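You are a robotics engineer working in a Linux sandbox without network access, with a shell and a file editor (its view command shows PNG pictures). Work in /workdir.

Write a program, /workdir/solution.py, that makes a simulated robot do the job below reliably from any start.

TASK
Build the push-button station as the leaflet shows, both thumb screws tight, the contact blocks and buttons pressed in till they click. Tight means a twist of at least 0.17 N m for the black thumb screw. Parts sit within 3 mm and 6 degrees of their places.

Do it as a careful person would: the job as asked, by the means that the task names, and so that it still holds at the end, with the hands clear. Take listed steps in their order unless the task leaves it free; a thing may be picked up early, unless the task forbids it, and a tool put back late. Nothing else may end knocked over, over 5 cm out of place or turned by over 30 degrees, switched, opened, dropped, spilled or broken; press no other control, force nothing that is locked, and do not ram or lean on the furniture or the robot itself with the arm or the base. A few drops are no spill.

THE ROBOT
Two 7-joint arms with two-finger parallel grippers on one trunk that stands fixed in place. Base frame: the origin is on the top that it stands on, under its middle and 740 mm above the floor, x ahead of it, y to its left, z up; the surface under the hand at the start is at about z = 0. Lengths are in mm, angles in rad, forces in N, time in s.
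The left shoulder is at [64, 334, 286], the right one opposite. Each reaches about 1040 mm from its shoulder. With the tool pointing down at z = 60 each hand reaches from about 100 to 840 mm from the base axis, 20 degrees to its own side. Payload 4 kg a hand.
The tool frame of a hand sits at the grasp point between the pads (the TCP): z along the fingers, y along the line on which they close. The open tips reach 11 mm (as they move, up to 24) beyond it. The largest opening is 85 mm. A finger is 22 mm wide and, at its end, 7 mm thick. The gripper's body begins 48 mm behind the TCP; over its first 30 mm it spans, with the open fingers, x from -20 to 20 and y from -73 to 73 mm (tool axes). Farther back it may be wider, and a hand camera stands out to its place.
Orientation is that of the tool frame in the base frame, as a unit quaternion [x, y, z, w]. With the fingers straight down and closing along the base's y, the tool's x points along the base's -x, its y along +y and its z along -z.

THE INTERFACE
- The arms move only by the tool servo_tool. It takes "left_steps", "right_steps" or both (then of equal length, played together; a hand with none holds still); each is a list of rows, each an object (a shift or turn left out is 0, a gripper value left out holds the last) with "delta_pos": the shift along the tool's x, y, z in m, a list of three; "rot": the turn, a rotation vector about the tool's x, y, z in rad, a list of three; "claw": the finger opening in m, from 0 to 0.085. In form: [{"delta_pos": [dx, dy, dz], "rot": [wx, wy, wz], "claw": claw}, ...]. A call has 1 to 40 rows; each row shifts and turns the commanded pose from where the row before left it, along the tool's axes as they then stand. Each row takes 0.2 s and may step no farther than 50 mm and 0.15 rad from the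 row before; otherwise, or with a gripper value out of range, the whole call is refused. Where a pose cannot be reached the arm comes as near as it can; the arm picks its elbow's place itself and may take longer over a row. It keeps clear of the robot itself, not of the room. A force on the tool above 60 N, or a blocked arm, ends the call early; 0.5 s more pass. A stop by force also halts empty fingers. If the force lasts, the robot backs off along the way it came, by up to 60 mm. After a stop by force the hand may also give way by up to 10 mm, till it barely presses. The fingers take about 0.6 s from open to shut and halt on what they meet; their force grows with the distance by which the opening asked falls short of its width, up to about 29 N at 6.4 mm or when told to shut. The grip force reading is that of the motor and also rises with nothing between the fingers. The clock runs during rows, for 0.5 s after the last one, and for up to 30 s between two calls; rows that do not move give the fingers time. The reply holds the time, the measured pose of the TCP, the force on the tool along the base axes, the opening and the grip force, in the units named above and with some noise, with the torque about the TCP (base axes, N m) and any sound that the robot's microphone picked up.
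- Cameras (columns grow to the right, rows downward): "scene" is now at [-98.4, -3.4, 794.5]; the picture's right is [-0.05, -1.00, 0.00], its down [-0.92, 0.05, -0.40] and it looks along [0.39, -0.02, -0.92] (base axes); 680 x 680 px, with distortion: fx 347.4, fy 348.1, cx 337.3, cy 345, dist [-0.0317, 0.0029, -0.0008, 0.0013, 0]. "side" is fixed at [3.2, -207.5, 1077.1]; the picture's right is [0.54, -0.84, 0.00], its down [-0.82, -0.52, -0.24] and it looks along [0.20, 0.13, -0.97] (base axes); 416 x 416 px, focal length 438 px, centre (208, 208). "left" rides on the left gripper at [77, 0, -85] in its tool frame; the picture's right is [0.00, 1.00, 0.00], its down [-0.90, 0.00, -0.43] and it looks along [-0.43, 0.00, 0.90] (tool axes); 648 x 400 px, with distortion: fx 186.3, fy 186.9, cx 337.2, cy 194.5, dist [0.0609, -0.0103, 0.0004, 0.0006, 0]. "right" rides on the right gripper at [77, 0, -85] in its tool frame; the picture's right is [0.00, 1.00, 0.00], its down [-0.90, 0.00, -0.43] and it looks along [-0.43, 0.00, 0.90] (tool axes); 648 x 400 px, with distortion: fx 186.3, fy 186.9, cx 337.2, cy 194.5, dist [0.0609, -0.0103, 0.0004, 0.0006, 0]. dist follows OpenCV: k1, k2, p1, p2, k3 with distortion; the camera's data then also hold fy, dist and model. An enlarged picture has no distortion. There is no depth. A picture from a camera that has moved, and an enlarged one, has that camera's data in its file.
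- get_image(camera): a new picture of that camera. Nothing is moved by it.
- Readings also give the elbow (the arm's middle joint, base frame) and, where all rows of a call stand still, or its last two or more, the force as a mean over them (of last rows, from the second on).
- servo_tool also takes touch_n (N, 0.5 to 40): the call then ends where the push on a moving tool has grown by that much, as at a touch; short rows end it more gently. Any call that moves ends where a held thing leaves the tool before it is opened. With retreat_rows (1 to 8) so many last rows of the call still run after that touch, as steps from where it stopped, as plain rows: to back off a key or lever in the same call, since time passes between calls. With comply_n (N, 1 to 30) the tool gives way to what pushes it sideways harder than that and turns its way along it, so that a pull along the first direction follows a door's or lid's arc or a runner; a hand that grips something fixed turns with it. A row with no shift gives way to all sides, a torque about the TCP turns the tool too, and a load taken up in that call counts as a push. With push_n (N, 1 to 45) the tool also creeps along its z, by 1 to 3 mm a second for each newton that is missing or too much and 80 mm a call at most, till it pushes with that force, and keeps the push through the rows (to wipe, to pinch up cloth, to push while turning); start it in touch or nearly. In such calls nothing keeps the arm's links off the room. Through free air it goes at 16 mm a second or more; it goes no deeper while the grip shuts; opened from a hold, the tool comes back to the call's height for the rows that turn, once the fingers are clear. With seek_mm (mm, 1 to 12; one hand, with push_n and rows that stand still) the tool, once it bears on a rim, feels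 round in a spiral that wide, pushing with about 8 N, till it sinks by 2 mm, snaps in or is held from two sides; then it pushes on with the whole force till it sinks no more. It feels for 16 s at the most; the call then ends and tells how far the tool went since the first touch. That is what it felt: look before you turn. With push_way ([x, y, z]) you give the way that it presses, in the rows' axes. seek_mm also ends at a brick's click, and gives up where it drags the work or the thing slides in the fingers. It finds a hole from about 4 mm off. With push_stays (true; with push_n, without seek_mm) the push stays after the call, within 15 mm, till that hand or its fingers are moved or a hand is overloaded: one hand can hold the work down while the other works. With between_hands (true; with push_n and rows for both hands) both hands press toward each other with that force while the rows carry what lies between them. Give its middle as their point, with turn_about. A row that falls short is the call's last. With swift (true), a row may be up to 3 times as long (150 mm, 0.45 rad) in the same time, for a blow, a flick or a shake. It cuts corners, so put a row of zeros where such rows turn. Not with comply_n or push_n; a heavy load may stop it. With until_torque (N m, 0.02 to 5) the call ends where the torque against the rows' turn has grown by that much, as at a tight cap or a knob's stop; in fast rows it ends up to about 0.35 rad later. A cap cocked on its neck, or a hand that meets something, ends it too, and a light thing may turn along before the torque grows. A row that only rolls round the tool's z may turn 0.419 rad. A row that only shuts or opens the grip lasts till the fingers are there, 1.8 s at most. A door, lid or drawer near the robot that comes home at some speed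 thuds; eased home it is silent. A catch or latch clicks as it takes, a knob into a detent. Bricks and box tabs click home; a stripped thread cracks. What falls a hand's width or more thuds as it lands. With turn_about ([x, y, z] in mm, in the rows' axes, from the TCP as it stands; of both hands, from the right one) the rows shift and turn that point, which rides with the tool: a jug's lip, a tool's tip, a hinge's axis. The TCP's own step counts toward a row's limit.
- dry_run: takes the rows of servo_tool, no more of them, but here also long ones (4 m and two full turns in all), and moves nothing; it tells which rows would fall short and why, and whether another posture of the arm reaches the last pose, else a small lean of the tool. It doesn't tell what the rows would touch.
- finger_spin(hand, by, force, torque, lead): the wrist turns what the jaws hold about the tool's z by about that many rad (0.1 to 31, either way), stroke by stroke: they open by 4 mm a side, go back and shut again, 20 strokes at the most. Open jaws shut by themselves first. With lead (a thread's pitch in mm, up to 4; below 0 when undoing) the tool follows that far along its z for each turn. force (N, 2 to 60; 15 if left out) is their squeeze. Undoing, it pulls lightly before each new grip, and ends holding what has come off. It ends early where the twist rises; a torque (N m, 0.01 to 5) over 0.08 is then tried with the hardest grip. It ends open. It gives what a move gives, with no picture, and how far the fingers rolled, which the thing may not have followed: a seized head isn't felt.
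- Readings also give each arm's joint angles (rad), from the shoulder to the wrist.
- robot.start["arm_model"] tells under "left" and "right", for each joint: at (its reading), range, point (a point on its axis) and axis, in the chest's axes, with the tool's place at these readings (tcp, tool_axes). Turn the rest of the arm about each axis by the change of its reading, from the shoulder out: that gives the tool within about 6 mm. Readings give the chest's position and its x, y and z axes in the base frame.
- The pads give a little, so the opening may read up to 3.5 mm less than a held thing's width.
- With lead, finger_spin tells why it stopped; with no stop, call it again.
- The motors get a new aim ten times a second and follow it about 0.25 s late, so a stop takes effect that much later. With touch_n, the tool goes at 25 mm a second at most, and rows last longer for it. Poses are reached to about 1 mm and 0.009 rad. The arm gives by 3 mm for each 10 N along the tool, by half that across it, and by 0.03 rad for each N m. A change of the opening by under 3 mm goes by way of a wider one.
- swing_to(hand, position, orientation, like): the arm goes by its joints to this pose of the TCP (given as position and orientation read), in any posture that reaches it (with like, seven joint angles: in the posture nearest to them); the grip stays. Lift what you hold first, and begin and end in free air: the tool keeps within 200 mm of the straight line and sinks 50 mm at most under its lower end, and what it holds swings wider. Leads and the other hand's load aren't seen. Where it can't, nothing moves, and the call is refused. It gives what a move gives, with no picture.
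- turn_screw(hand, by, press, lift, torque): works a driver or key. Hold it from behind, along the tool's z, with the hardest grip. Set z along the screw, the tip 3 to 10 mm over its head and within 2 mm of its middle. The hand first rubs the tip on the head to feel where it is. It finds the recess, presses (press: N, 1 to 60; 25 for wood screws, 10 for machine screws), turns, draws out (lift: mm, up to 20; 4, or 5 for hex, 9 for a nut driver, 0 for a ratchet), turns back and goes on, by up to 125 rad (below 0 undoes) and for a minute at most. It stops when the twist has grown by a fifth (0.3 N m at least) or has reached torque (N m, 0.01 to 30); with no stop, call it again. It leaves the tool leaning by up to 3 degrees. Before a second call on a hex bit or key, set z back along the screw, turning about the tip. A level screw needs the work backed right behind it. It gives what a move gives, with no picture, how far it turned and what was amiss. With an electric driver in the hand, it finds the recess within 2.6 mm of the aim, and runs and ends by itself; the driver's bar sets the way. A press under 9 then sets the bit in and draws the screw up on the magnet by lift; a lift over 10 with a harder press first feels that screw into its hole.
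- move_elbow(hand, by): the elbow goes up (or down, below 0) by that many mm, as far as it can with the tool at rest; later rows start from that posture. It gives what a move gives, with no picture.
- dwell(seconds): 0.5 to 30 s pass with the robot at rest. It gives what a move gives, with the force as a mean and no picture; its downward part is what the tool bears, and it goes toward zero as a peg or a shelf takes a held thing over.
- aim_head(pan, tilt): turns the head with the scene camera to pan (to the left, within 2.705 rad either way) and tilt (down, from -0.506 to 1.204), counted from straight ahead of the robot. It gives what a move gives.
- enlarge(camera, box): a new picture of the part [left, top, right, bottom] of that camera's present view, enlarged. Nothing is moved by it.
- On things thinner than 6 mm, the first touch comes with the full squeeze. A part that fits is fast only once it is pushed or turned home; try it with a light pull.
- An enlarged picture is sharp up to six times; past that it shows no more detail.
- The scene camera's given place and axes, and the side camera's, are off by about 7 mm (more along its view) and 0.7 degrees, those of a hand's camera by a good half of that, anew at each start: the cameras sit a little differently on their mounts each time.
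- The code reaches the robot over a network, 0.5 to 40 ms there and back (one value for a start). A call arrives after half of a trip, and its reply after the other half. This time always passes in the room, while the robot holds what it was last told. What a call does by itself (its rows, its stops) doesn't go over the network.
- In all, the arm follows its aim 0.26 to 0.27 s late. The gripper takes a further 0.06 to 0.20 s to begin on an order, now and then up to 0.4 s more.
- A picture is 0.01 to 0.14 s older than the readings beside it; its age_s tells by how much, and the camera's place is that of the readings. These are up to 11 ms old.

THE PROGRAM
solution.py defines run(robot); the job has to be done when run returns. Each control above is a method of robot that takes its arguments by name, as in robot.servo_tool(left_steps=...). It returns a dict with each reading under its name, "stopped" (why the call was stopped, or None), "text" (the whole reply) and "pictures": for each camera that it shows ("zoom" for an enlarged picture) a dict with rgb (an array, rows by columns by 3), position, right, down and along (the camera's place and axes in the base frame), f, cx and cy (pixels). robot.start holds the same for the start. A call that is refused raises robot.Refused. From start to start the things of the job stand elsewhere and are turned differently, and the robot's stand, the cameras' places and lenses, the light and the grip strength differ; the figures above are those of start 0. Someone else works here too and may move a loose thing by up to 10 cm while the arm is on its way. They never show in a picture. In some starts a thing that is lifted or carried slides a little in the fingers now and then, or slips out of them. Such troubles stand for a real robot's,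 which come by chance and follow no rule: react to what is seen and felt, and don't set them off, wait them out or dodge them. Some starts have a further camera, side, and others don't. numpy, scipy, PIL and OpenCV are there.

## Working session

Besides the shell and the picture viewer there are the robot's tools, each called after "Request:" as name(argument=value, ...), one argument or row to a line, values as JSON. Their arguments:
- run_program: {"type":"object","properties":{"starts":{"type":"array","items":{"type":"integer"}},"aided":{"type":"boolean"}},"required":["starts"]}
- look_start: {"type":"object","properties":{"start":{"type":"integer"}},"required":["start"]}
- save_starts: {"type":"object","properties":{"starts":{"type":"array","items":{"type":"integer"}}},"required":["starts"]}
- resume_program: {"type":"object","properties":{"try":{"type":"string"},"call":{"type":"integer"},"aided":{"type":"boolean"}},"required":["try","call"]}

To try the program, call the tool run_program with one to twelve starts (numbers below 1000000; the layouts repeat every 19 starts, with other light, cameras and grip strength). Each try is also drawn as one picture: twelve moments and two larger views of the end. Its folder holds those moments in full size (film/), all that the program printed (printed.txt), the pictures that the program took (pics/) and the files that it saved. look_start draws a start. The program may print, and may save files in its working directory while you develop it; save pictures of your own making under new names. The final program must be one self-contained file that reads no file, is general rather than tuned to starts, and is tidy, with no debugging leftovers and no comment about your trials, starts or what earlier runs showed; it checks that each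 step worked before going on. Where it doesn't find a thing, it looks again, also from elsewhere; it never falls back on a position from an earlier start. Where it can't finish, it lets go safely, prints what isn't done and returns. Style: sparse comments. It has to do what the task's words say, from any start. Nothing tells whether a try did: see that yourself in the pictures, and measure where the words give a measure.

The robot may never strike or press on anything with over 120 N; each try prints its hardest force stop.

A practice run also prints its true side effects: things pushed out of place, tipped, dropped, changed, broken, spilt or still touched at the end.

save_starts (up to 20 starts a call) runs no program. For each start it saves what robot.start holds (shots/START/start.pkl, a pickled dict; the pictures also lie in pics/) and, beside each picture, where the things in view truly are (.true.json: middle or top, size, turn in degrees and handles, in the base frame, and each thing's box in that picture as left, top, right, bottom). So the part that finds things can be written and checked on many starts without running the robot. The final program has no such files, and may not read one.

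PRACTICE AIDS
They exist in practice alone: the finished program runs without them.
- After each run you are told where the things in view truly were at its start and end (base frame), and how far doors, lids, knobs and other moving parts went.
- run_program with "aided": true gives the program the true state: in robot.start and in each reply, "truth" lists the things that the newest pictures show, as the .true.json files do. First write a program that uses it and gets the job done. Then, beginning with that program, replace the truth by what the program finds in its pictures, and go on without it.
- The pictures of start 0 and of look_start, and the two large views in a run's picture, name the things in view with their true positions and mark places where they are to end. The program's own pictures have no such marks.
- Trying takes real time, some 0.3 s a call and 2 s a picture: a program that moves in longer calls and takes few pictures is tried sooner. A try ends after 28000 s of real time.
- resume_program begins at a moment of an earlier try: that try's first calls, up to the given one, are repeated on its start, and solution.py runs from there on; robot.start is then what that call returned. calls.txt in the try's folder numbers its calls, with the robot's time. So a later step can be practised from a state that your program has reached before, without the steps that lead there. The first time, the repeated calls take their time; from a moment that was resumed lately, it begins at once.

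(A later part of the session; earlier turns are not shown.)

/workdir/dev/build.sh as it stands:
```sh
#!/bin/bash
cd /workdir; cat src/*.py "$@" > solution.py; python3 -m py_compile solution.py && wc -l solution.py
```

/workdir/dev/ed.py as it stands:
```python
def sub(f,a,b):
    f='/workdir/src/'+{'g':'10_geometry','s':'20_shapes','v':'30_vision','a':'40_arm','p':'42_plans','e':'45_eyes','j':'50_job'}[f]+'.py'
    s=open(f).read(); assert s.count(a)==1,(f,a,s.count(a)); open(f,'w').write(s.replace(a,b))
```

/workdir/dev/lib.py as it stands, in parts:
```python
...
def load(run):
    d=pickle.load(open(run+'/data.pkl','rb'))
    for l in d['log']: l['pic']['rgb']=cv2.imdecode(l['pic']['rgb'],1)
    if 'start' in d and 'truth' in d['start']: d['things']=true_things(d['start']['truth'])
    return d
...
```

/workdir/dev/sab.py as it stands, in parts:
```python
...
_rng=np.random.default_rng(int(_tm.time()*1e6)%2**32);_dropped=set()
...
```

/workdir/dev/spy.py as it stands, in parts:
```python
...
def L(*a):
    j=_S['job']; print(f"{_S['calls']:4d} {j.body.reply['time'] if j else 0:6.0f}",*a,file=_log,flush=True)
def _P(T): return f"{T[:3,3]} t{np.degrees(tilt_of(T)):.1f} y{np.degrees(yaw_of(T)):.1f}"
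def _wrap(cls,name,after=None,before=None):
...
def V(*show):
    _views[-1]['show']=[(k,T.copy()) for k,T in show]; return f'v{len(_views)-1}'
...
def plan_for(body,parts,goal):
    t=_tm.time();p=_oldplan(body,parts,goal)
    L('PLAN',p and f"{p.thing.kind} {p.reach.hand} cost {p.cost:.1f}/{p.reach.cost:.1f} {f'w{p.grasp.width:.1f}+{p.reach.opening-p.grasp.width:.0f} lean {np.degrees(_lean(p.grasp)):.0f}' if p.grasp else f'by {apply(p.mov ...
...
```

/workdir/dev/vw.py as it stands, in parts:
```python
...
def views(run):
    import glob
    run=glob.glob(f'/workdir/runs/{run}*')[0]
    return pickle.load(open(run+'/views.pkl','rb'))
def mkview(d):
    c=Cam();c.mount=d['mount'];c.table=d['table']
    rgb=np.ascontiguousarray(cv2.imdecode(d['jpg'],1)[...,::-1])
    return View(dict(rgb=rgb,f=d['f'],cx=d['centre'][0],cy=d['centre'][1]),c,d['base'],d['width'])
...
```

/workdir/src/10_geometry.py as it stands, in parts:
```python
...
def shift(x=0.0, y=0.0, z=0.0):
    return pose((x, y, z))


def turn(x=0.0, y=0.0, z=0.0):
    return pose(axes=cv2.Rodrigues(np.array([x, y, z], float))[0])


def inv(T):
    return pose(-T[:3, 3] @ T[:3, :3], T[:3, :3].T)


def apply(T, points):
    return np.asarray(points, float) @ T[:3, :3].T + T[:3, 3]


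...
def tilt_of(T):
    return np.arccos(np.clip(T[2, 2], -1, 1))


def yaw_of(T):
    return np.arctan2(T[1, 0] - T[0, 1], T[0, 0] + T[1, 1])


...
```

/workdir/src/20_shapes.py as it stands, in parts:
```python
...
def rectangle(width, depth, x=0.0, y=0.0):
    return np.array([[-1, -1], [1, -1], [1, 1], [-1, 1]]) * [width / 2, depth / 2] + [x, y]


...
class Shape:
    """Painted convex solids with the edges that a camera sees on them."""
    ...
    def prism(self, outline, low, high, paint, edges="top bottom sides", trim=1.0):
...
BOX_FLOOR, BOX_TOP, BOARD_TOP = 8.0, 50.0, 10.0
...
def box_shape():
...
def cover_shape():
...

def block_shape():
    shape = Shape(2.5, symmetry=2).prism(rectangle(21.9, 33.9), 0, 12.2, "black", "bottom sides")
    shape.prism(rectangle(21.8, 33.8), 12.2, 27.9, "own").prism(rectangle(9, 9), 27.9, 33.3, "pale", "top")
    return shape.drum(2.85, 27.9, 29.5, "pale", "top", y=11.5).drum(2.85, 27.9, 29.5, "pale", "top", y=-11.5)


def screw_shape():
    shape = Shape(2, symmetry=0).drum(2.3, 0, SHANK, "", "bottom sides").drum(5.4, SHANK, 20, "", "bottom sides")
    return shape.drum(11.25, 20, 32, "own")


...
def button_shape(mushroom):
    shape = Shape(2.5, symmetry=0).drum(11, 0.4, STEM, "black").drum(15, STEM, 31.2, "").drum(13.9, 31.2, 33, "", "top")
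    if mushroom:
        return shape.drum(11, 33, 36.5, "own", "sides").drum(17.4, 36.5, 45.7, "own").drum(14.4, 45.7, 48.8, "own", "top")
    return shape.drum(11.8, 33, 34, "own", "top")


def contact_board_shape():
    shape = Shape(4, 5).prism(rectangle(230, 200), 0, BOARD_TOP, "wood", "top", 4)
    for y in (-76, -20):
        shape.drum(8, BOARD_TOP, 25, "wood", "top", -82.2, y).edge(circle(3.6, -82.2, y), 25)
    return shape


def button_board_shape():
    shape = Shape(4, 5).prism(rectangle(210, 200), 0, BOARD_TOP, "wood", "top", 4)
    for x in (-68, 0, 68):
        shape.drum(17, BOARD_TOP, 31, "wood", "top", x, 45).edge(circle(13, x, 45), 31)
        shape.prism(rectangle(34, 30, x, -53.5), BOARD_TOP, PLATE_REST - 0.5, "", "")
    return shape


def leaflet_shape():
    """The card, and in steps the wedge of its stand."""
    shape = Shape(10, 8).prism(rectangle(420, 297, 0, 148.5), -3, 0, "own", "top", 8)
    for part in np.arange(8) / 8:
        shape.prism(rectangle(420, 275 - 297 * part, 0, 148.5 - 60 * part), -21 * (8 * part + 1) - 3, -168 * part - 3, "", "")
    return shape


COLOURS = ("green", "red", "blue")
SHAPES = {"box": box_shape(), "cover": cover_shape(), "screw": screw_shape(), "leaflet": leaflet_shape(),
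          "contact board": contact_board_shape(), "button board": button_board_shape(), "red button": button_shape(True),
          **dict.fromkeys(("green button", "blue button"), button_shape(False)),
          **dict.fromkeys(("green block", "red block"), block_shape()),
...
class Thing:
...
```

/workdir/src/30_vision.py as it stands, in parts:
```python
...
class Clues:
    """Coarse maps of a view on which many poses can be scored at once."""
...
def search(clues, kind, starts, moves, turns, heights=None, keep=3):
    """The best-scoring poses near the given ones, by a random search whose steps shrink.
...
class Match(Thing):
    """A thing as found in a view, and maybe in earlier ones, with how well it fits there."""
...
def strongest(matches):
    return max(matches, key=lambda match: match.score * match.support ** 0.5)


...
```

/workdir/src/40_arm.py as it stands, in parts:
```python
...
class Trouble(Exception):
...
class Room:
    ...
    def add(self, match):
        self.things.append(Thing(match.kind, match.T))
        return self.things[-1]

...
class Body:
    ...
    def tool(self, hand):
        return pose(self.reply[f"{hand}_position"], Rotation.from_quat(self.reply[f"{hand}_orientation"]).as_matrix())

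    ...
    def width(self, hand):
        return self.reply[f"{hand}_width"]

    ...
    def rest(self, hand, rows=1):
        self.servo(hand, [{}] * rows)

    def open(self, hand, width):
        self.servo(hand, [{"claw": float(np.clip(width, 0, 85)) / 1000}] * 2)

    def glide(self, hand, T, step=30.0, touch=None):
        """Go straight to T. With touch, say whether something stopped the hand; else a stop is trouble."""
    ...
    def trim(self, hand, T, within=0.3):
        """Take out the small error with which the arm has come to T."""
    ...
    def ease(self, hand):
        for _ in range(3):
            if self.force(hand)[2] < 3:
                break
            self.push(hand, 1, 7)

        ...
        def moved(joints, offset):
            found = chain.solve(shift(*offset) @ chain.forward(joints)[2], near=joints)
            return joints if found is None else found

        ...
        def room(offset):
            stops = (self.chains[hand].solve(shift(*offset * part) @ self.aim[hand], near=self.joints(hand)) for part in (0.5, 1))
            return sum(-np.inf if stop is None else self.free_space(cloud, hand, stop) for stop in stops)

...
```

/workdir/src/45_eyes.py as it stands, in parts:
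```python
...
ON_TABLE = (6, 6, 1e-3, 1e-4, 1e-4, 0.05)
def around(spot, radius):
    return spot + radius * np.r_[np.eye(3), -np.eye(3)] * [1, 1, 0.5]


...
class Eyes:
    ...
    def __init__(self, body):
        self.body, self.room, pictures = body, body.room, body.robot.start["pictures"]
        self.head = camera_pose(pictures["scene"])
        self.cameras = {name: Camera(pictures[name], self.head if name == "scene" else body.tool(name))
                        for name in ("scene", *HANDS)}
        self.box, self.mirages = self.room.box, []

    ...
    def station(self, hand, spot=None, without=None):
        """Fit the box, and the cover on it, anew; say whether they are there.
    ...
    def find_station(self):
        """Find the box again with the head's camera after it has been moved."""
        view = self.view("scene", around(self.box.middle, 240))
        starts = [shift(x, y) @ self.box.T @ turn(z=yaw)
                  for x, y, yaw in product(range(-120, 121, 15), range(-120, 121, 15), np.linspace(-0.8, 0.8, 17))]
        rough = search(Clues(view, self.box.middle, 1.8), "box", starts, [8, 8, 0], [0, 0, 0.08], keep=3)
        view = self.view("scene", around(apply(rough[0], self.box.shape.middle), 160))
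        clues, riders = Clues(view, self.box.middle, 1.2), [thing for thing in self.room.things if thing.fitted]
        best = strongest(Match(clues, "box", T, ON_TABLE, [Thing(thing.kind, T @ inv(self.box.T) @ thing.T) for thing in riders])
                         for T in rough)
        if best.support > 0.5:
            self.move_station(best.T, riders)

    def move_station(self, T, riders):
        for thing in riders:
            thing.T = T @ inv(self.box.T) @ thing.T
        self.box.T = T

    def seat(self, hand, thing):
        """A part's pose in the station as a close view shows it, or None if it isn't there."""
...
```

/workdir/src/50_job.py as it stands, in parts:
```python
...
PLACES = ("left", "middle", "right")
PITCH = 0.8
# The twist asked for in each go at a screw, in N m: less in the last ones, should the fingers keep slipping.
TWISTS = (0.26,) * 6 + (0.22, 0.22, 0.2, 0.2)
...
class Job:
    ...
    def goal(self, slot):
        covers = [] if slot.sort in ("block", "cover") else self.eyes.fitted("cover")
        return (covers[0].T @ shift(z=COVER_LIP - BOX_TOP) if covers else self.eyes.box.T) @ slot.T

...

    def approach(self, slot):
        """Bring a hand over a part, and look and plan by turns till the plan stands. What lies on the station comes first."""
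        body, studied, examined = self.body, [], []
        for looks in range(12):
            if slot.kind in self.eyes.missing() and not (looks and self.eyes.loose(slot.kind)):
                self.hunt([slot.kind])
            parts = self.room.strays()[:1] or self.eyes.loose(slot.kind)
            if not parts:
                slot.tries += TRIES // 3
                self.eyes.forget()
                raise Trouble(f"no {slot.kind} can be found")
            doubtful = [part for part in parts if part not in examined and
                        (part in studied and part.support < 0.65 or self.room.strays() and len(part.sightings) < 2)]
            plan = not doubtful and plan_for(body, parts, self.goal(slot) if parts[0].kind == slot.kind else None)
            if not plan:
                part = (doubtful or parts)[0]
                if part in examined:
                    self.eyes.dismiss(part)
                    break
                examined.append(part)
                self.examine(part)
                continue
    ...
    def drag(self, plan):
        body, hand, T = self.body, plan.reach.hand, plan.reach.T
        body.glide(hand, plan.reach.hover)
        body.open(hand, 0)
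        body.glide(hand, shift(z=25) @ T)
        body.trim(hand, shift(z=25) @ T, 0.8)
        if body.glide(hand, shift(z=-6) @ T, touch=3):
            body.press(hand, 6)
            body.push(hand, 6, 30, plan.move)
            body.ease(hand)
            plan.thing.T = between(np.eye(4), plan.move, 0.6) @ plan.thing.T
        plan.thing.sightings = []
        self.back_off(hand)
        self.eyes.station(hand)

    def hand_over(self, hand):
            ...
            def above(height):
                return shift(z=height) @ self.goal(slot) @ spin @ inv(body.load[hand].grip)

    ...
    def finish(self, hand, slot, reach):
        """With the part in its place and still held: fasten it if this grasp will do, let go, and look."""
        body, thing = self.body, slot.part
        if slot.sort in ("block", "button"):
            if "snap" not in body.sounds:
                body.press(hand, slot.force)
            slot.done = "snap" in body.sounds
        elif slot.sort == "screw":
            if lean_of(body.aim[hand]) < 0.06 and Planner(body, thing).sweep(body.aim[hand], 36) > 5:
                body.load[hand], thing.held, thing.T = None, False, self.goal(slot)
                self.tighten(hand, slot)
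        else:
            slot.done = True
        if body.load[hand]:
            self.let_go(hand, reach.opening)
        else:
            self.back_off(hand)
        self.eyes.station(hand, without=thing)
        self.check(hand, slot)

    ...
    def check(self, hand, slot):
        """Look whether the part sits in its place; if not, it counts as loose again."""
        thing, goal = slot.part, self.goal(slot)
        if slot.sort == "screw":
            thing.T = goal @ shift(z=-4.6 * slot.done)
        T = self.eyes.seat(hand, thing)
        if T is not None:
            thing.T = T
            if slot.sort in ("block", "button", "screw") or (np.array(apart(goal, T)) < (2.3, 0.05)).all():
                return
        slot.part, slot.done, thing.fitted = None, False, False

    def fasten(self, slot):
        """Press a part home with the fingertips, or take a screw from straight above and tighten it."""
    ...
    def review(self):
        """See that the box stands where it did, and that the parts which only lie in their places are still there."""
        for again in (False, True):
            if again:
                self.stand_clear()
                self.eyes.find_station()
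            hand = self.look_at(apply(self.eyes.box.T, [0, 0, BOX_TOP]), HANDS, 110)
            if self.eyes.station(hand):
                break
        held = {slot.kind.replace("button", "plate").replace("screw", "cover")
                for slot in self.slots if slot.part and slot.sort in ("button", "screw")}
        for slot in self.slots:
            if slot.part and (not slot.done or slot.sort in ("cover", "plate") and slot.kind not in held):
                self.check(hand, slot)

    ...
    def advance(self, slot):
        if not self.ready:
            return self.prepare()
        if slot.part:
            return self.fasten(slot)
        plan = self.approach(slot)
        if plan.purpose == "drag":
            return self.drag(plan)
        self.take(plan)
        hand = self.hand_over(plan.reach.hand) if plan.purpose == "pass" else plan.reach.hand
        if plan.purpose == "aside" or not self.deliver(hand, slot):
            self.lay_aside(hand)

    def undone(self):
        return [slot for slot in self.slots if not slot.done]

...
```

```bash
cd /workdir && cat > /tmp/e1.py <<'EOF'
exec(open('/workdir/dev/ed.py').read())
sub('s','''def block_shape():''','''def closed_box_shape():
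    shape = Shape(3, 2.5).prism(rectangle(219.4, 103.2), 0, 4.2, "pale", "top", 4).prism(rectangle(196, 58), 4, BOX_TOP, "yellow", "")
    shape.prism(rectangle(195.8, 57.8), BOX_TOP, 57.4, "pale", "top bottom", 5)
    return shape


def block_shape():''')
sub('s','''SHAPES = {"box": box_shape(), "cover": cover_shape(), "screw": screw_shape(), "leaflet": leaflet_shape(),
          "contact board": contact_board_shape(), "button board": button_board_shape(), "red button": button_shape(True),
''','''SHAPES = {"box": box_shape(), "closed box": closed_box_shape(), "cover": cover_shape(), "screw": screw_shape(),
          "leaflet": leaflet_shape(), "contact board": contact_board_shape(), "button board": button_board_shape(),
          "red button": button_shape(True),
''')
sub('s','''    shape.prism(rectangle(195.8, 57.8), BOX_TOP, 57.4, "pale", "top bottom", 5)
    return shape
''','''    return shape.prism(rectangle(195.8, 57.8), BOX_TOP, 57.4, "pale", "top bottom", 5)
''')
sub('e','''        """Find the box again with the head's camera after it has been moved."""
        view = self.view("scene", around(self.box.middle, 240))
        starts = [shift(x, y) @ self.box.T @ turn(z=yaw)
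                  for x, y, yaw in product(range(-120, 121, 15), range(-120, 121, 15), np.linspace(-0.8, 0.8, 17))]
        rough = search(Clues(view, self.box.middle, 1.8), "box", starts, [8, 8, 0], [0, 0, 0.08], keep=3)
        view = self.view("scene", around(apply(rough[0], self.box.shape.middle), 160))
        clues, riders = Clues(view, self.box.middle, 1.2), [thing for thing in self.room.things if thing.fitted]
        best = strongest(Match(clues, "box", T, ON_TABLE, [Thing(thing.kind, T @ inv(self.box.T) @ thing.T) for thing in riders])
                         for T in rough)
        if best.support > 0.5:
            self.move_station(best.T, riders)
''','''        """Find the box again with the head's camera after it has been moved."""
        clues = Clues(self.view("scene", around(self.box.middle, 240)), self.box.middle, 1.6)
        starts = [shift(x, y) @ self.box.T @ turn(z=yaw)
                  for x, y, yaw in product(range(-120, 121, 15), range(-120, 121, 15), np.linspace(-0.8, 0.8, 17))]
        best = strongest(Match(clues, kind, T, ON_TABLE) for kind in ("box", "closed box")
                         for T in search(clues, kind, starts, [8, 8, 0], [0, 0, 0.08]))
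        self.lost = best.support < 0.6
        if not self.lost:
            self.move_station(best.T, [thing for thing in self.room.things if thing.fitted])
''')
sub('e','''        self.box.T = T

    def seat''','''        self.box.T, self.lost = T, False

    def seat''')
sub('e','''        self.box, self.mirages = self.room.box, []''','''        self.box, self.lost, self.mirages = self.room.box, False, []''')
sub('j','''            if self.eyes.station(hand):
                break
        held =''','''            if self.eyes.station(hand):
                break
        if self.eyes.lost:
            return
        held =''')
sub('j','''        if slot.part:
            return self.fasten(slot)
        plan = self.approach(slot)
        if plan.purpose == "drag":''','''        if self.eyes.lost:
            return self.review()
        if slot.part:
            return self.fasten(slot)
        plan = self.approach(slot)
        if not plan:
            return
        if plan.purpose == "drag":''')
sub('j','''            plan = not doubtful and plan_for(''','''            if not doubtful and self.claim(parts[0]):
                return None
            plan = not doubtful and plan_for(''')
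sub('j','''    def approach(self, slot):
        """Bring a hand''','''    def claim(self, thing):
        """Say whether a loose part has fallen into its own opening; it then only needs fastening."""
        for slot in self.undone():
            if slot.kind == thing.kind and slot.sort in FASTENED and not slot.part:
                T = inv(self.goal(slot)) @ thing.T
                square = tilt_of(T) < 0.12 and np.cos(thing.shape.symmetry * yaw_of(T)) > 0.97
                if square and np.hypot(*T[:2, 3]) < 2.5 and -6 < T[2, 3] < slot.entry:
                    slot.part, thing.fitted = thing, True
                    return True
        return False

    def approach(self, slot):
        """Bring a hand''')
sub('j','''            if slot.sort in ("block", "button", "screw") or (np.array''','''            if slot.sort in FASTENED or (np.array''')
sub('j','''PITCH = 0.8
''','''FASTENED = ("block", "screw", "button")
PITCH = 0.8
''')
sub('j','''            slot.done = "snap" in body.sounds
            body.ease(hand)
            thing.T = shift(z=body.tool(hand)[2, 3] - T[2, 3]) @ thing.T
''','''            body.ease(hand)
            proud = body.tool(hand)[2, 3] - T[2, 3]
            # A part that lies all the way in and stays silent under the hardest press has clicked earlier.
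            slot.done = "snap" in body.sounds or abs(proud) < 1.5
            thing.T = shift(z=self.goal(slot)[2, 3] + proud - thing.T[2, 3]) @ thing.T
''')
EOF
python3 /tmp/e1.py && dev/build.sh && cat dev/lib.py | head -20 && cat > dev/t24.py <<'EOF'
exec(open('/workdir/dev/vw.py').read().split("if __name__")[0])
import time
for run in ('036_start300','036_start301','036_start303','036_start305'):
    D=views(run);V=D['views']
    idx=[i for i,d in enumerate(V) if d['by']=='find_station'][::2]
    for i in idx:
        d=V[i];v=mkview(d);B=[Thing(k,T) for k,T,f,h in d['things'] if k=='box'][0]
        t=time.time()
        clues=Clues(v,B.middle,1.6)
        starts=[shift(x,y)@B.T@turn(z=yaw) for x,y,yaw in product(range(-120,121,15),range(-120,121,15),np.linspace(-.8,.8,17))]
        ms=[Match(clues,k,T,ON_TABLE) for k in('box','closed box') for T in search(clues,k,starts,[8,8,0],[0,0,.08])]
        b=strongest(ms)
        print(run,i,b.kind,np.round(b.T[:2,3],1),round(np.degrees(yaw_of(b.T)),1),f'{b.support:.2f} {b.score:.0f}',[f'{m.support:.2f}/{m.score:.0f}' for m in ms],f'{time.time()-t:.1f}s')
EOF
python3 dev/t24.py; sed -n '/def strays/,/^$/p' src/40_arm.py; sed -n '/def ease/,/^$/p;/def press/,/^$/p;/def push/,/^$/p' src/40_arm.py
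```

```text
2463 solution.py
import glob,pickle,sys,time,os
os.environ.setdefault('OPENBLAS_NUM_THREADS','1')
for _f in sorted(glob.glob('/workdir/src/*.py'))+['/workdir/dev/truth.py']:
    exec(compile(open(_f).read(),_f,'exec'))
np.set_printoptions(precision=2,suppress=True,linewidth=170)
DATA=sorted(glob.glob('/workdir/runs/009*')+glob.glob('/workdir/runs/014*'))
def load(run):
    d=pickle.load(open(run+'/data.pkl','rb'))
    for l in d['log']: l['pic']['rgb']=cv2.imdecode(l['pic']['rgb'],1)
    if 'start' in d and 'truth' in d['start']: d['things']=true_things(d['start']['truth'])
    return d
def montage(out,ims,cols,scale=1,labels=None):
    ims=[cv2.resize(np.ascontiguousarray(i[...,::-1]),None,fx=scale,fy=scale,interpolation=cv2.INTER_AREA if scale<=1 else cv2.INTER_CUBIC) for i in ims]
    H=max(i.shape[0] for i in ims);W=max(i.shape[1] for i in ims);o=[]
    for k,i in enumerate(ims):
        c=np.zeros((H,W,3),np.uint8);c[:i.shape[0],:i.shape[1]]=i
        if labels: cv2.putText(c,str(labels[k]),(3,12),0,0.4,(0,255,255),1)
        o.append(c)
    while len(o)%cols:o.append(np.zeros((H,W,3),np.uint8))
    cv2.imwrite(out,np.vstack([np.hstack(o[i:i+cols]) for i in range(0,len(o),cols)]))
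036_start300 57 box [302.4  20.1] 0.7 0.95 21212 ['0.95/21212', '0.68/11632', '0.69/11037', '0.52/2550', '0.40/1926', '0.90/4480'] 1.2s
036_start301 138 closed box [233.9  89.5] -82.7 0.93 18151 ['0.62/-2341', '0.43/-2132', '0.50/-2202', '0.93/18112', '0.93/18151', '0.77/12331'] 0.6s
036_start303 61 box [290.7  27.6] -24.9 0.92 17246 ['0.92/17246', '0.71/10036', '0.67/8905', '0.70/1573', '0.61/-1737', '0.60/-2207'] 0.6s
036_start303 125 closed box [291.9  27.1] -25.2 0.79 14735 ['0.54/-1078', '0.37/-1779', '0.43/-2062', '0.79/14735', '0.65/5988', '0.28/444'] 0.6s
036_start303 144 closed box [291.9  27.1] -25.2 0.79 15038 ['0.54/-948', '0.38/-1818', '0.42/-1906', '0.79/15038', '0.64/6050', '0.62/5467'] 0.6s
036_start303 157 closed box [291.9  27.1] -25.2 0.80 15016 ['0.53/-1057', '0.37/-1605', '0.43/-1907', '0.80/15016', '0.63/5804', '0.61/5420'] 0.6s
036_start303 176 closed box [291.9  27.1] -25.2 0.79 14846 ['0.52/-1189', '0.49/-1146', '0.42/-1952', '0.79/14846', '0.73/12654', '0.65/6188'] 0.6s
036_start303 195 closed box [291.9  27.1] -25.2 0.78 14873 ['0.54/-961', '0.37/-1734', '0.46/-2100', '0.78/14873', '0.74/12992', '0.65/5929'] 0.6s
036_start303 214 closed box [291.8  27.1] -25.2 0.79 14851 ['0.54/-1001', '0.38/-1848', '0.43/-2462', '0.79/14851', '0.71/12328', '0.54/4989'] 0.6s
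036_start303 271 closed box [289.5  29.9] -25.9 0.75 9868 ['0.49/-1970', '0.41/-1633', '0.35/-2029', '0.75/9868', '0.56/415', '0.45/33'] 0.6s
036_start305 94 closed box [290.3 -27.6] -8.5 0.95 24319 ['0.57/-2143', '0.62/-2168', '0.70/-1893', '0.95/24319', '0.94/24140', '0.79/10697'] 0.6s
036_start305 141 closed box [342.  -76.3] 60.4 0.71 7896 ['0.22/-945', '0.25/-1188', '0.20/-886', '0.71/7896', '0.37/4780', '0.49/6675'] 0.6s
036_start305 281 closed box [ 326.7 -103.4] 60.4 0.90 15579 ['0.23/-1079', '0.25/-1050', '0.23/-998', '0.90/15579', '0.50/7040', '0.68/7573'] 0.6s
036_start305 427 closed box [336.5 -83.1] 58.6 0.96 17232 ['0.23/-953', '0.21/-864', '0.17/-923', '0.96/17232', '0.77/14374', '0.96/17189'] 0.6s
036_start305 786 closed box [352.1 -57.6] 58.6 0.71 7376 ['0.21/-1073', '0.17/-733', '0.25/-1150', '0.41/3890', '0.71/7376', '0.22/828'] 0.6s
    def strays(self):
        """The loose parts that lie in the box or on it."""
        return [thing for thing in self.things if thing.loose and (np.abs(apply(inv(self.box.T), thing.middle)[:2]) < (100, 32)).all()]

    def push(self, hand, force, rows, move=np.eye(4), **options):
        """Press straight down, and meanwhile make the move."""
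        way = [between(self.aim[hand], move @ self.aim[hand], i / rows) for i in range(rows + 1)]
        steps = [row(a, b) if max(apart(a, b)) > 1e-6 else {} for a, b in zip(way, way[1:])]
        self.servo(hand, steps, push_n=force, push_way=(-self.tool(hand)[2, :3]).tolist(), **options)
        self.aim[hand] = self.tool(hand)

    def press(self, hand, force, rows=8):
        """Push till the force is there or something snaps."""
        for _ in range(4):
            self.push(hand, force, rows)
            if self.force(hand)[2] > 0.5 * force or "snap" in self.sounds:
                break

    def ease(self, hand):
        for _ in range(3):
            if self.force(hand)[2] < 3:
                break
            self.push(hand, 1, 7)
```

```bash
cd /workdir && cat > dev/x1.py <<'EOF'
DROP={};EARLY={};LAST=12;BELIEF=0.15
EOF
cat > dev/soft.py <<'EOF'

# ---- development: press too softly at first, or let go right above the seat
_steps2=leaflet_steps
def leaflet_steps():
    slots=_steps2()
    for s in slots:
        if s.sort in('block','button') and _rng.random()<.3: s.force=2
    return slots
_lower2=Job.lower
def _exact(s,hand,slot,above):
    if slot.sort in FASTENED and slot.name not in _dropped and _rng.random()<.4:
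        _dropped.add(slot.name);b=s.body
        h=slot.rim+_rng.uniform(1,8)+(20*_rng.random() if slot.sort=='block' else 0)
        b.glide(hand,above(h));b.trim(hand,above(h))
        L('SABOTAGE exact',slot.name,h)
        b.open(hand,b.width(hand)+7);b.rest(hand,4)
        s.room.things.remove(b.load[hand].thing);b.load[hand]=None
        raise Trouble('let go on purpose')
    return _lower2(s,hand,slot,above)
Job.lower=_exact
_wrap(Job,'claim',lambda s,r,c,t:r and L('CLAIM',t.kind,_P(inv(s.eyes.box.T)@t.T)))
_adv2=Job.advance
def _cap(s,slot):
    if _tm.time()-_S['t0']>2700: slot.tries=999;L('TIME CAP');return
    return _adv2(s,slot)
Job.advance=_cap
TRIES=10
EOF
dev/build.sh dev/spy.py dev/x1.py dev/sab.py dev/soft.py
```

```text
2661 solution.py
```

Request:
run_program(
  starts=[300,301,303,305],
)

```text
start 300: the program ran to its end; ended at 812 s after 409 calls; force stops 0; side effects: none; picture: runs/037_start300/film.png
truly, at the start (base frame, mm): station box middle [303.0, 20.0, 25.0], turned 1.0 degrees; station cover middle [409.0, 435.0, 17.0], turned -60.0 degrees; green legend plate middle [271.0, -159.0, 22.0], turned -90.0 degrees; red legend plate middle [271.0, -227.0, 22.0], turned -90.0 degrees; blue legend plate middle [271.0, -91.0, 22.0], turned -90.0 degrees; green contact block middle [404.0, 216.0, 22.0], turned -27.0 degrees; red contact block middle [231.0, 255.0, 27.0], turned 139.0 degrees; green contact block middle [199.0, 199.0, 17.0], turned 146.0 degrees; black thumb screw middle [166.0, 435.0, 9.0], turned 142.0 degrees; black thumb screw middle [214.0, 109.0, 16.0], turned -24.0 degrees; green push button middle [187.0, -100.0, 17.0], turned 29.0 degrees; red push button middle [414.0, -94.0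, 35.0], turned -132.0 degrees; blue push button middle [224.0, -297.0, 17.0], turned -72.0 degrees; button board middle [325.0, -159.0, 16.0], turned -90.0 degrees; button station leaflet middle [569.0, 73.0, 133.0], turned -92.0 degrees; contact board middle [319.0, 350.0, 13.0], turned -90.0 degrees
truly, at the end (base frame, mm): station box middle [301.0, 20.0, 25.0], turned 1.0 degrees; station cover middle [409.0, 435.0, 17.0], turned -60.0 degrees; green legend plate middle [271.0, -159.0, 22.0], turned -90.0 degrees; red legend plate middle [271.0, -227.0, 22.0], turned -90.0 degrees; blue legend plate middle [271.0, -91.0, 22.0], turned -90.0 degrees; green contact block middle [349.0, 16.0, 25.0], turned -179.0 degrees; red contact block middle [231.0, 255.0, 27.0], turned 139.0 degrees; green contact block middle [253.0, 14.0, 25.0], turned -179.0 degrees; black thumb screw middle [166.0, 435.0, 9.0], turned 142.0 degrees; black thumb screw middle [214.0, 109.0, 16.0], turned -24.0 degrees; green push button middle [187.0, -100.0, 17.0], turned 29.0 degrees; red push button middle [414.0, -94.0, 35.0], turned -132.0 degrees; blue push button middle [224.0, -297.0, 17.0], turned -72.0 degrees
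166 ['right green block'] _cap: Trouble('let go on purpose')
Not done: right green block, middle red block, cover, left screw, right screw, left green plate, middle red plate, right blue plate, left green button, right blue button, middle red button

start 301: the program ran to its end; ended at 1753 s after 922 calls; force stops 0; side effects: none; picture: runs/037_start301/film.png
truly, at the start (base frame, mm): station box middle [233.0, 91.0, 25.0], turned -83.0 degrees; station cover middle [232.0, 502.0, 7.0], turned -2.0 degrees; green legend plate middle [207.0, -184.0, 22.0], turned -88.0 degrees; red legend plate middle [210.0, -252.0, 22.0], turned -88.0 degrees; blue legend plate middle [204.0, -117.0, 22.0], turned -88.0 degrees; green contact block middle [156.0, 300.0, 22.0], turned 90.0 degrees; red contact block middle [340.0, 111.0, 17.0], turned 108.0 degrees; green contact block middle [158.0, 367.0, 23.0], turned 42.0 degrees; black thumb screw middle [306.0, 413.0, 26.0], turned 56.0 degrees; black thumb screw middle [394.0, 300.0, 16.0], turned -120.0 degrees; green push button middle [412.0, -177.0, 17.0], turned -158.0 degrees; red push button middle [403.0, -27.0, 25.0], turned 177.0 degrees; blue push button middle [123.0, 20.0, 17.0], turned -67.0 degrees; button station leaflet middle [560.0, 131.0, 133.0], turned -90.0 degrees; contact board middle [269.0, 350.0, 13.0], turned -90.0 degrees; button board middle [261.0, -182.0, 16.0], turned -88.0 degrees
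truly, at the end (base frame, mm): station box middle [235.0, 92.0, 25.0], turned -82.0 degrees; station cover middle [235.0, 92.0, 53.0], turned -82.0 degrees; green legend plate middle [230.0, 139.0, 63.0], turned -82.0 degrees; red legend plate middle [236.0, 92.0, 63.0], turned -82.0 degrees; blue legend plate middle [243.0, 44.0, 63.0], turned -82.0 degrees; green contact block middle [223.0, 139.0, 25.0], turned 97.0 degrees; red contact block middle [230.0, 91.0, 25.0], turned 98.0 degrees; green contact block middle [236.0, 44.0, 25.0], turned 98.0 degrees; black thumb screw middle [246.0, 6.0, 60.0], turned -111.0 degrees; black thumb screw middle [223.0, 178.0, 60.0], turned -50.0 degrees; green push button middle [223.0, 139.0, 60.0], turned 165.0 degrees; red push button middle [230.0, 91.0, 67.0], turned 170.0 degrees; blue push button middle [236.0, 44.0, 60.0], turned -59.0 degrees
120 ['left green block'] _cap: Trouble('let go on purpose')
197 ['left green block'] _cap: Trouble("the box doesn't stand as it did")
295 ['right green block'] _cap: Trouble("the box doesn't stand as it did")
382 ['middle red block'] _cap: Trouble('let go on purpose')
463 ['cover'] _cap: Trouble('the left hand was stopped: stopped in row 3 (left hand): the held thing left the tool; the commanded pose is now the measured one')
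The station is built.

start 303: the program ran to its end; ended at 1570 s after 868 calls; force stops 0; side effects: none; picture: runs/037_start303/film.png
truly, at the start (base frame, mm): station box middle [291.0, 27.0, 25.0], turned -25.0 degrees; station cover middle [406.0, 312.0, 17.0], turned 82.0 degrees; green legend plate middle [266.0, -260.0, 22.0], turned -90.0 degrees; red legend plate middle [266.0, -328.0, 22.0], turned -90.0 degrees; blue legend plate middle [266.0, -192.0, 22.0], turned -90.0 degrees; green contact block middle [201.0, 206.0, 17.0], turned -8.0 degrees; red contact block middle [165.0, -104.0, 17.0], turned 76.0 degrees; green contact block middle [210.0, 408.0, 17.0], turned -168.0 degrees; black thumb screw middle [153.0, 207.0, 16.0], turned -174.0 degrees; black thumb screw middle [196.0, 314.0, 16.0], turned -95.0 degrees; green push button middle [417.0, -393.0, 17.0], turned 157.0 degrees; red push button middle [462.0, -233.0, 15.0], turned -100.0 degrees; blue push button middle [412.0, -171.0, 27.0], turned 82.0 degrees; button station leaflet middle [614.0, 12.0, 133.0], turned -92.0 degrees; button board middle [319.0, -260.0, 16.0], turned -90.0 degrees; contact board middle [343.0, 257.0, 13.0], turned -90.0 degrees
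truly, at the end (base frame, mm): station box middle [291.0, 27.0, 25.0], turned -25.0 degrees; station cover middle [291.0, 27.0, 53.0], turned -25.0 degrees; green legend plate middle [249.0, 48.0, 63.0], turned -25.0 degrees; red legend plate middle [293.0, 28.0, 63.0], turned -25.0 degrees; blue legend plate middle [336.0, 8.0, 63.0], turned -25.0 degrees; green contact block middle [246.0, 42.0, 25.0], turned 155.0 degrees; red contact block middle [289.0, 22.0, 25.0], turned 155.0 degrees; green contact block middle [333.0, 2.0, 25.0], turned 155.0 degrees; black thumb screw middle [213.0, 64.0, 60.0], turned 146.0 degrees; black thumb screw middle [370.0, -10.0, 60.0], turned -125.0 degrees; green push button middle [246.0, 43.0, 60.0], turned 162.0 degrees; red push button middle [289.0, 22.0, 68.0], turned -145.0 degrees; blue push button middle [333.0, 2.0, 60.0], turned 92.0 degrees
78 ['left green block'] _cap: Trouble("the box doesn't stand as it did")
188 ['right green block'] _cap: Trouble('let go on purpose')
255 ['middle red block'] _cap: Trouble("the box doesn't stand as it did")
321 ['middle red block'] _cap: Trouble('let go on purpose')
708 ['right blue button'] _cap: Trouble('let go on purpose')
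The station is built.

start 305: the program ran to its end; ended at 2363 s after 1268 calls; force stops 0; side effects: pb screw on the floor; picture: runs/037_start305/film.png
truly, at the start (base frame, mm): station box middle [290.0, -27.0, 25.0], turned -9.0 degrees; station cover middle [411.0, 317.0, 14.0], turned 137.0 degrees; green legend plate middle [274.0, -285.0, 22.0], turned -89.0 degrees; red legend plate middle [275.0, -353.0, 22.0], turned -89.0 degrees; blue legend plate middle [273.0, -217.0, 22.0], turned -89.0 degrees; green contact block middle [357.0, 166.0, 27.0], turned -111.0 degrees; red contact block middle [177.0, -171.0, 17.0], turned -79.0 degrees; green contact block middle [345.0, -142.0, 17.0], turned 179.0 degrees; black thumb screw middle [198.0, 339.0, 16.0], turned -90.0 degrees; black thumb screw middle [256.0, 381.0, 16.0], turned -180.0 degrees; green push button middle [422.0, -373.0, 27.0], turned -42.0 degrees; red push button middle [208.0, -372.0, 25.0], turned -22.0 degrees; blue push button middle [344.0, -468.0, 17.0], turned 116.0 degrees; button station leaflet middle [577.0, -52.0, 133.0], turned -85.0 degrees; button board middle [328.0, -284.0, 16.0], turned -89.0 degrees; contact board middle [334.0, 191.0, 13.0], turned -89.0 degrees
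truly, at the end (base frame, mm): station box middle [290.0, -26.0, 25.0], turned -9.0 degrees; station cover middle [290.0, -26.0, 53.0], turned -9.0 degrees; green legend plate middle [274.0, -285.0, 22.0], turned -89.0 degrees; red legend plate middle [275.0, -353.0, 22.0], turned -89.0 degrees; blue legend plate middle [273.0, -217.0, 22.0], turned -89.0 degrees; green contact block middle [336.0, -38.0, 25.0], turned 171.0 degrees; red contact block middle [289.0, -31.0, 25.0], turned -9.0 degrees; green contact block middle [241.0, -23.0, 25.0], turned 171.0 degrees; black thumb screw middle [-209.0, -35.0, -728.0], turned -97.0 degrees; black thumb screw middle [204.0, -12.0, 60.0], turned 143.0 degrees; green push button middle [422.0, -373.0, 27.0], turned -42.0 degrees; red push button middle [208.0, -372.0, 25.0], turned -22.0 degrees; blue push button middle [344.0, -468.0, 17.0], turned 116.0 degrees
97 ['left green block'] _cap: Trouble('let go on purpose')
301 ['middle red block'] _cap: Trouble('let go on purpose')
406 ['left screw'] _cap: Trouble('let go on purpose')
546 ['left screw'] _cap: Trouble("the box doesn't stand as it did")
548 [] recover: Trouble('there is no place to put the screw down')
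1034 ['right screw'] _cap: Trouble('no screw can be found')
1187 ['right screw'] _cap: Trouble('no screw can be found')
Not done: right screw, left green plate, middle red plate, right blue plate, left green button, right blue button, middle red button
```

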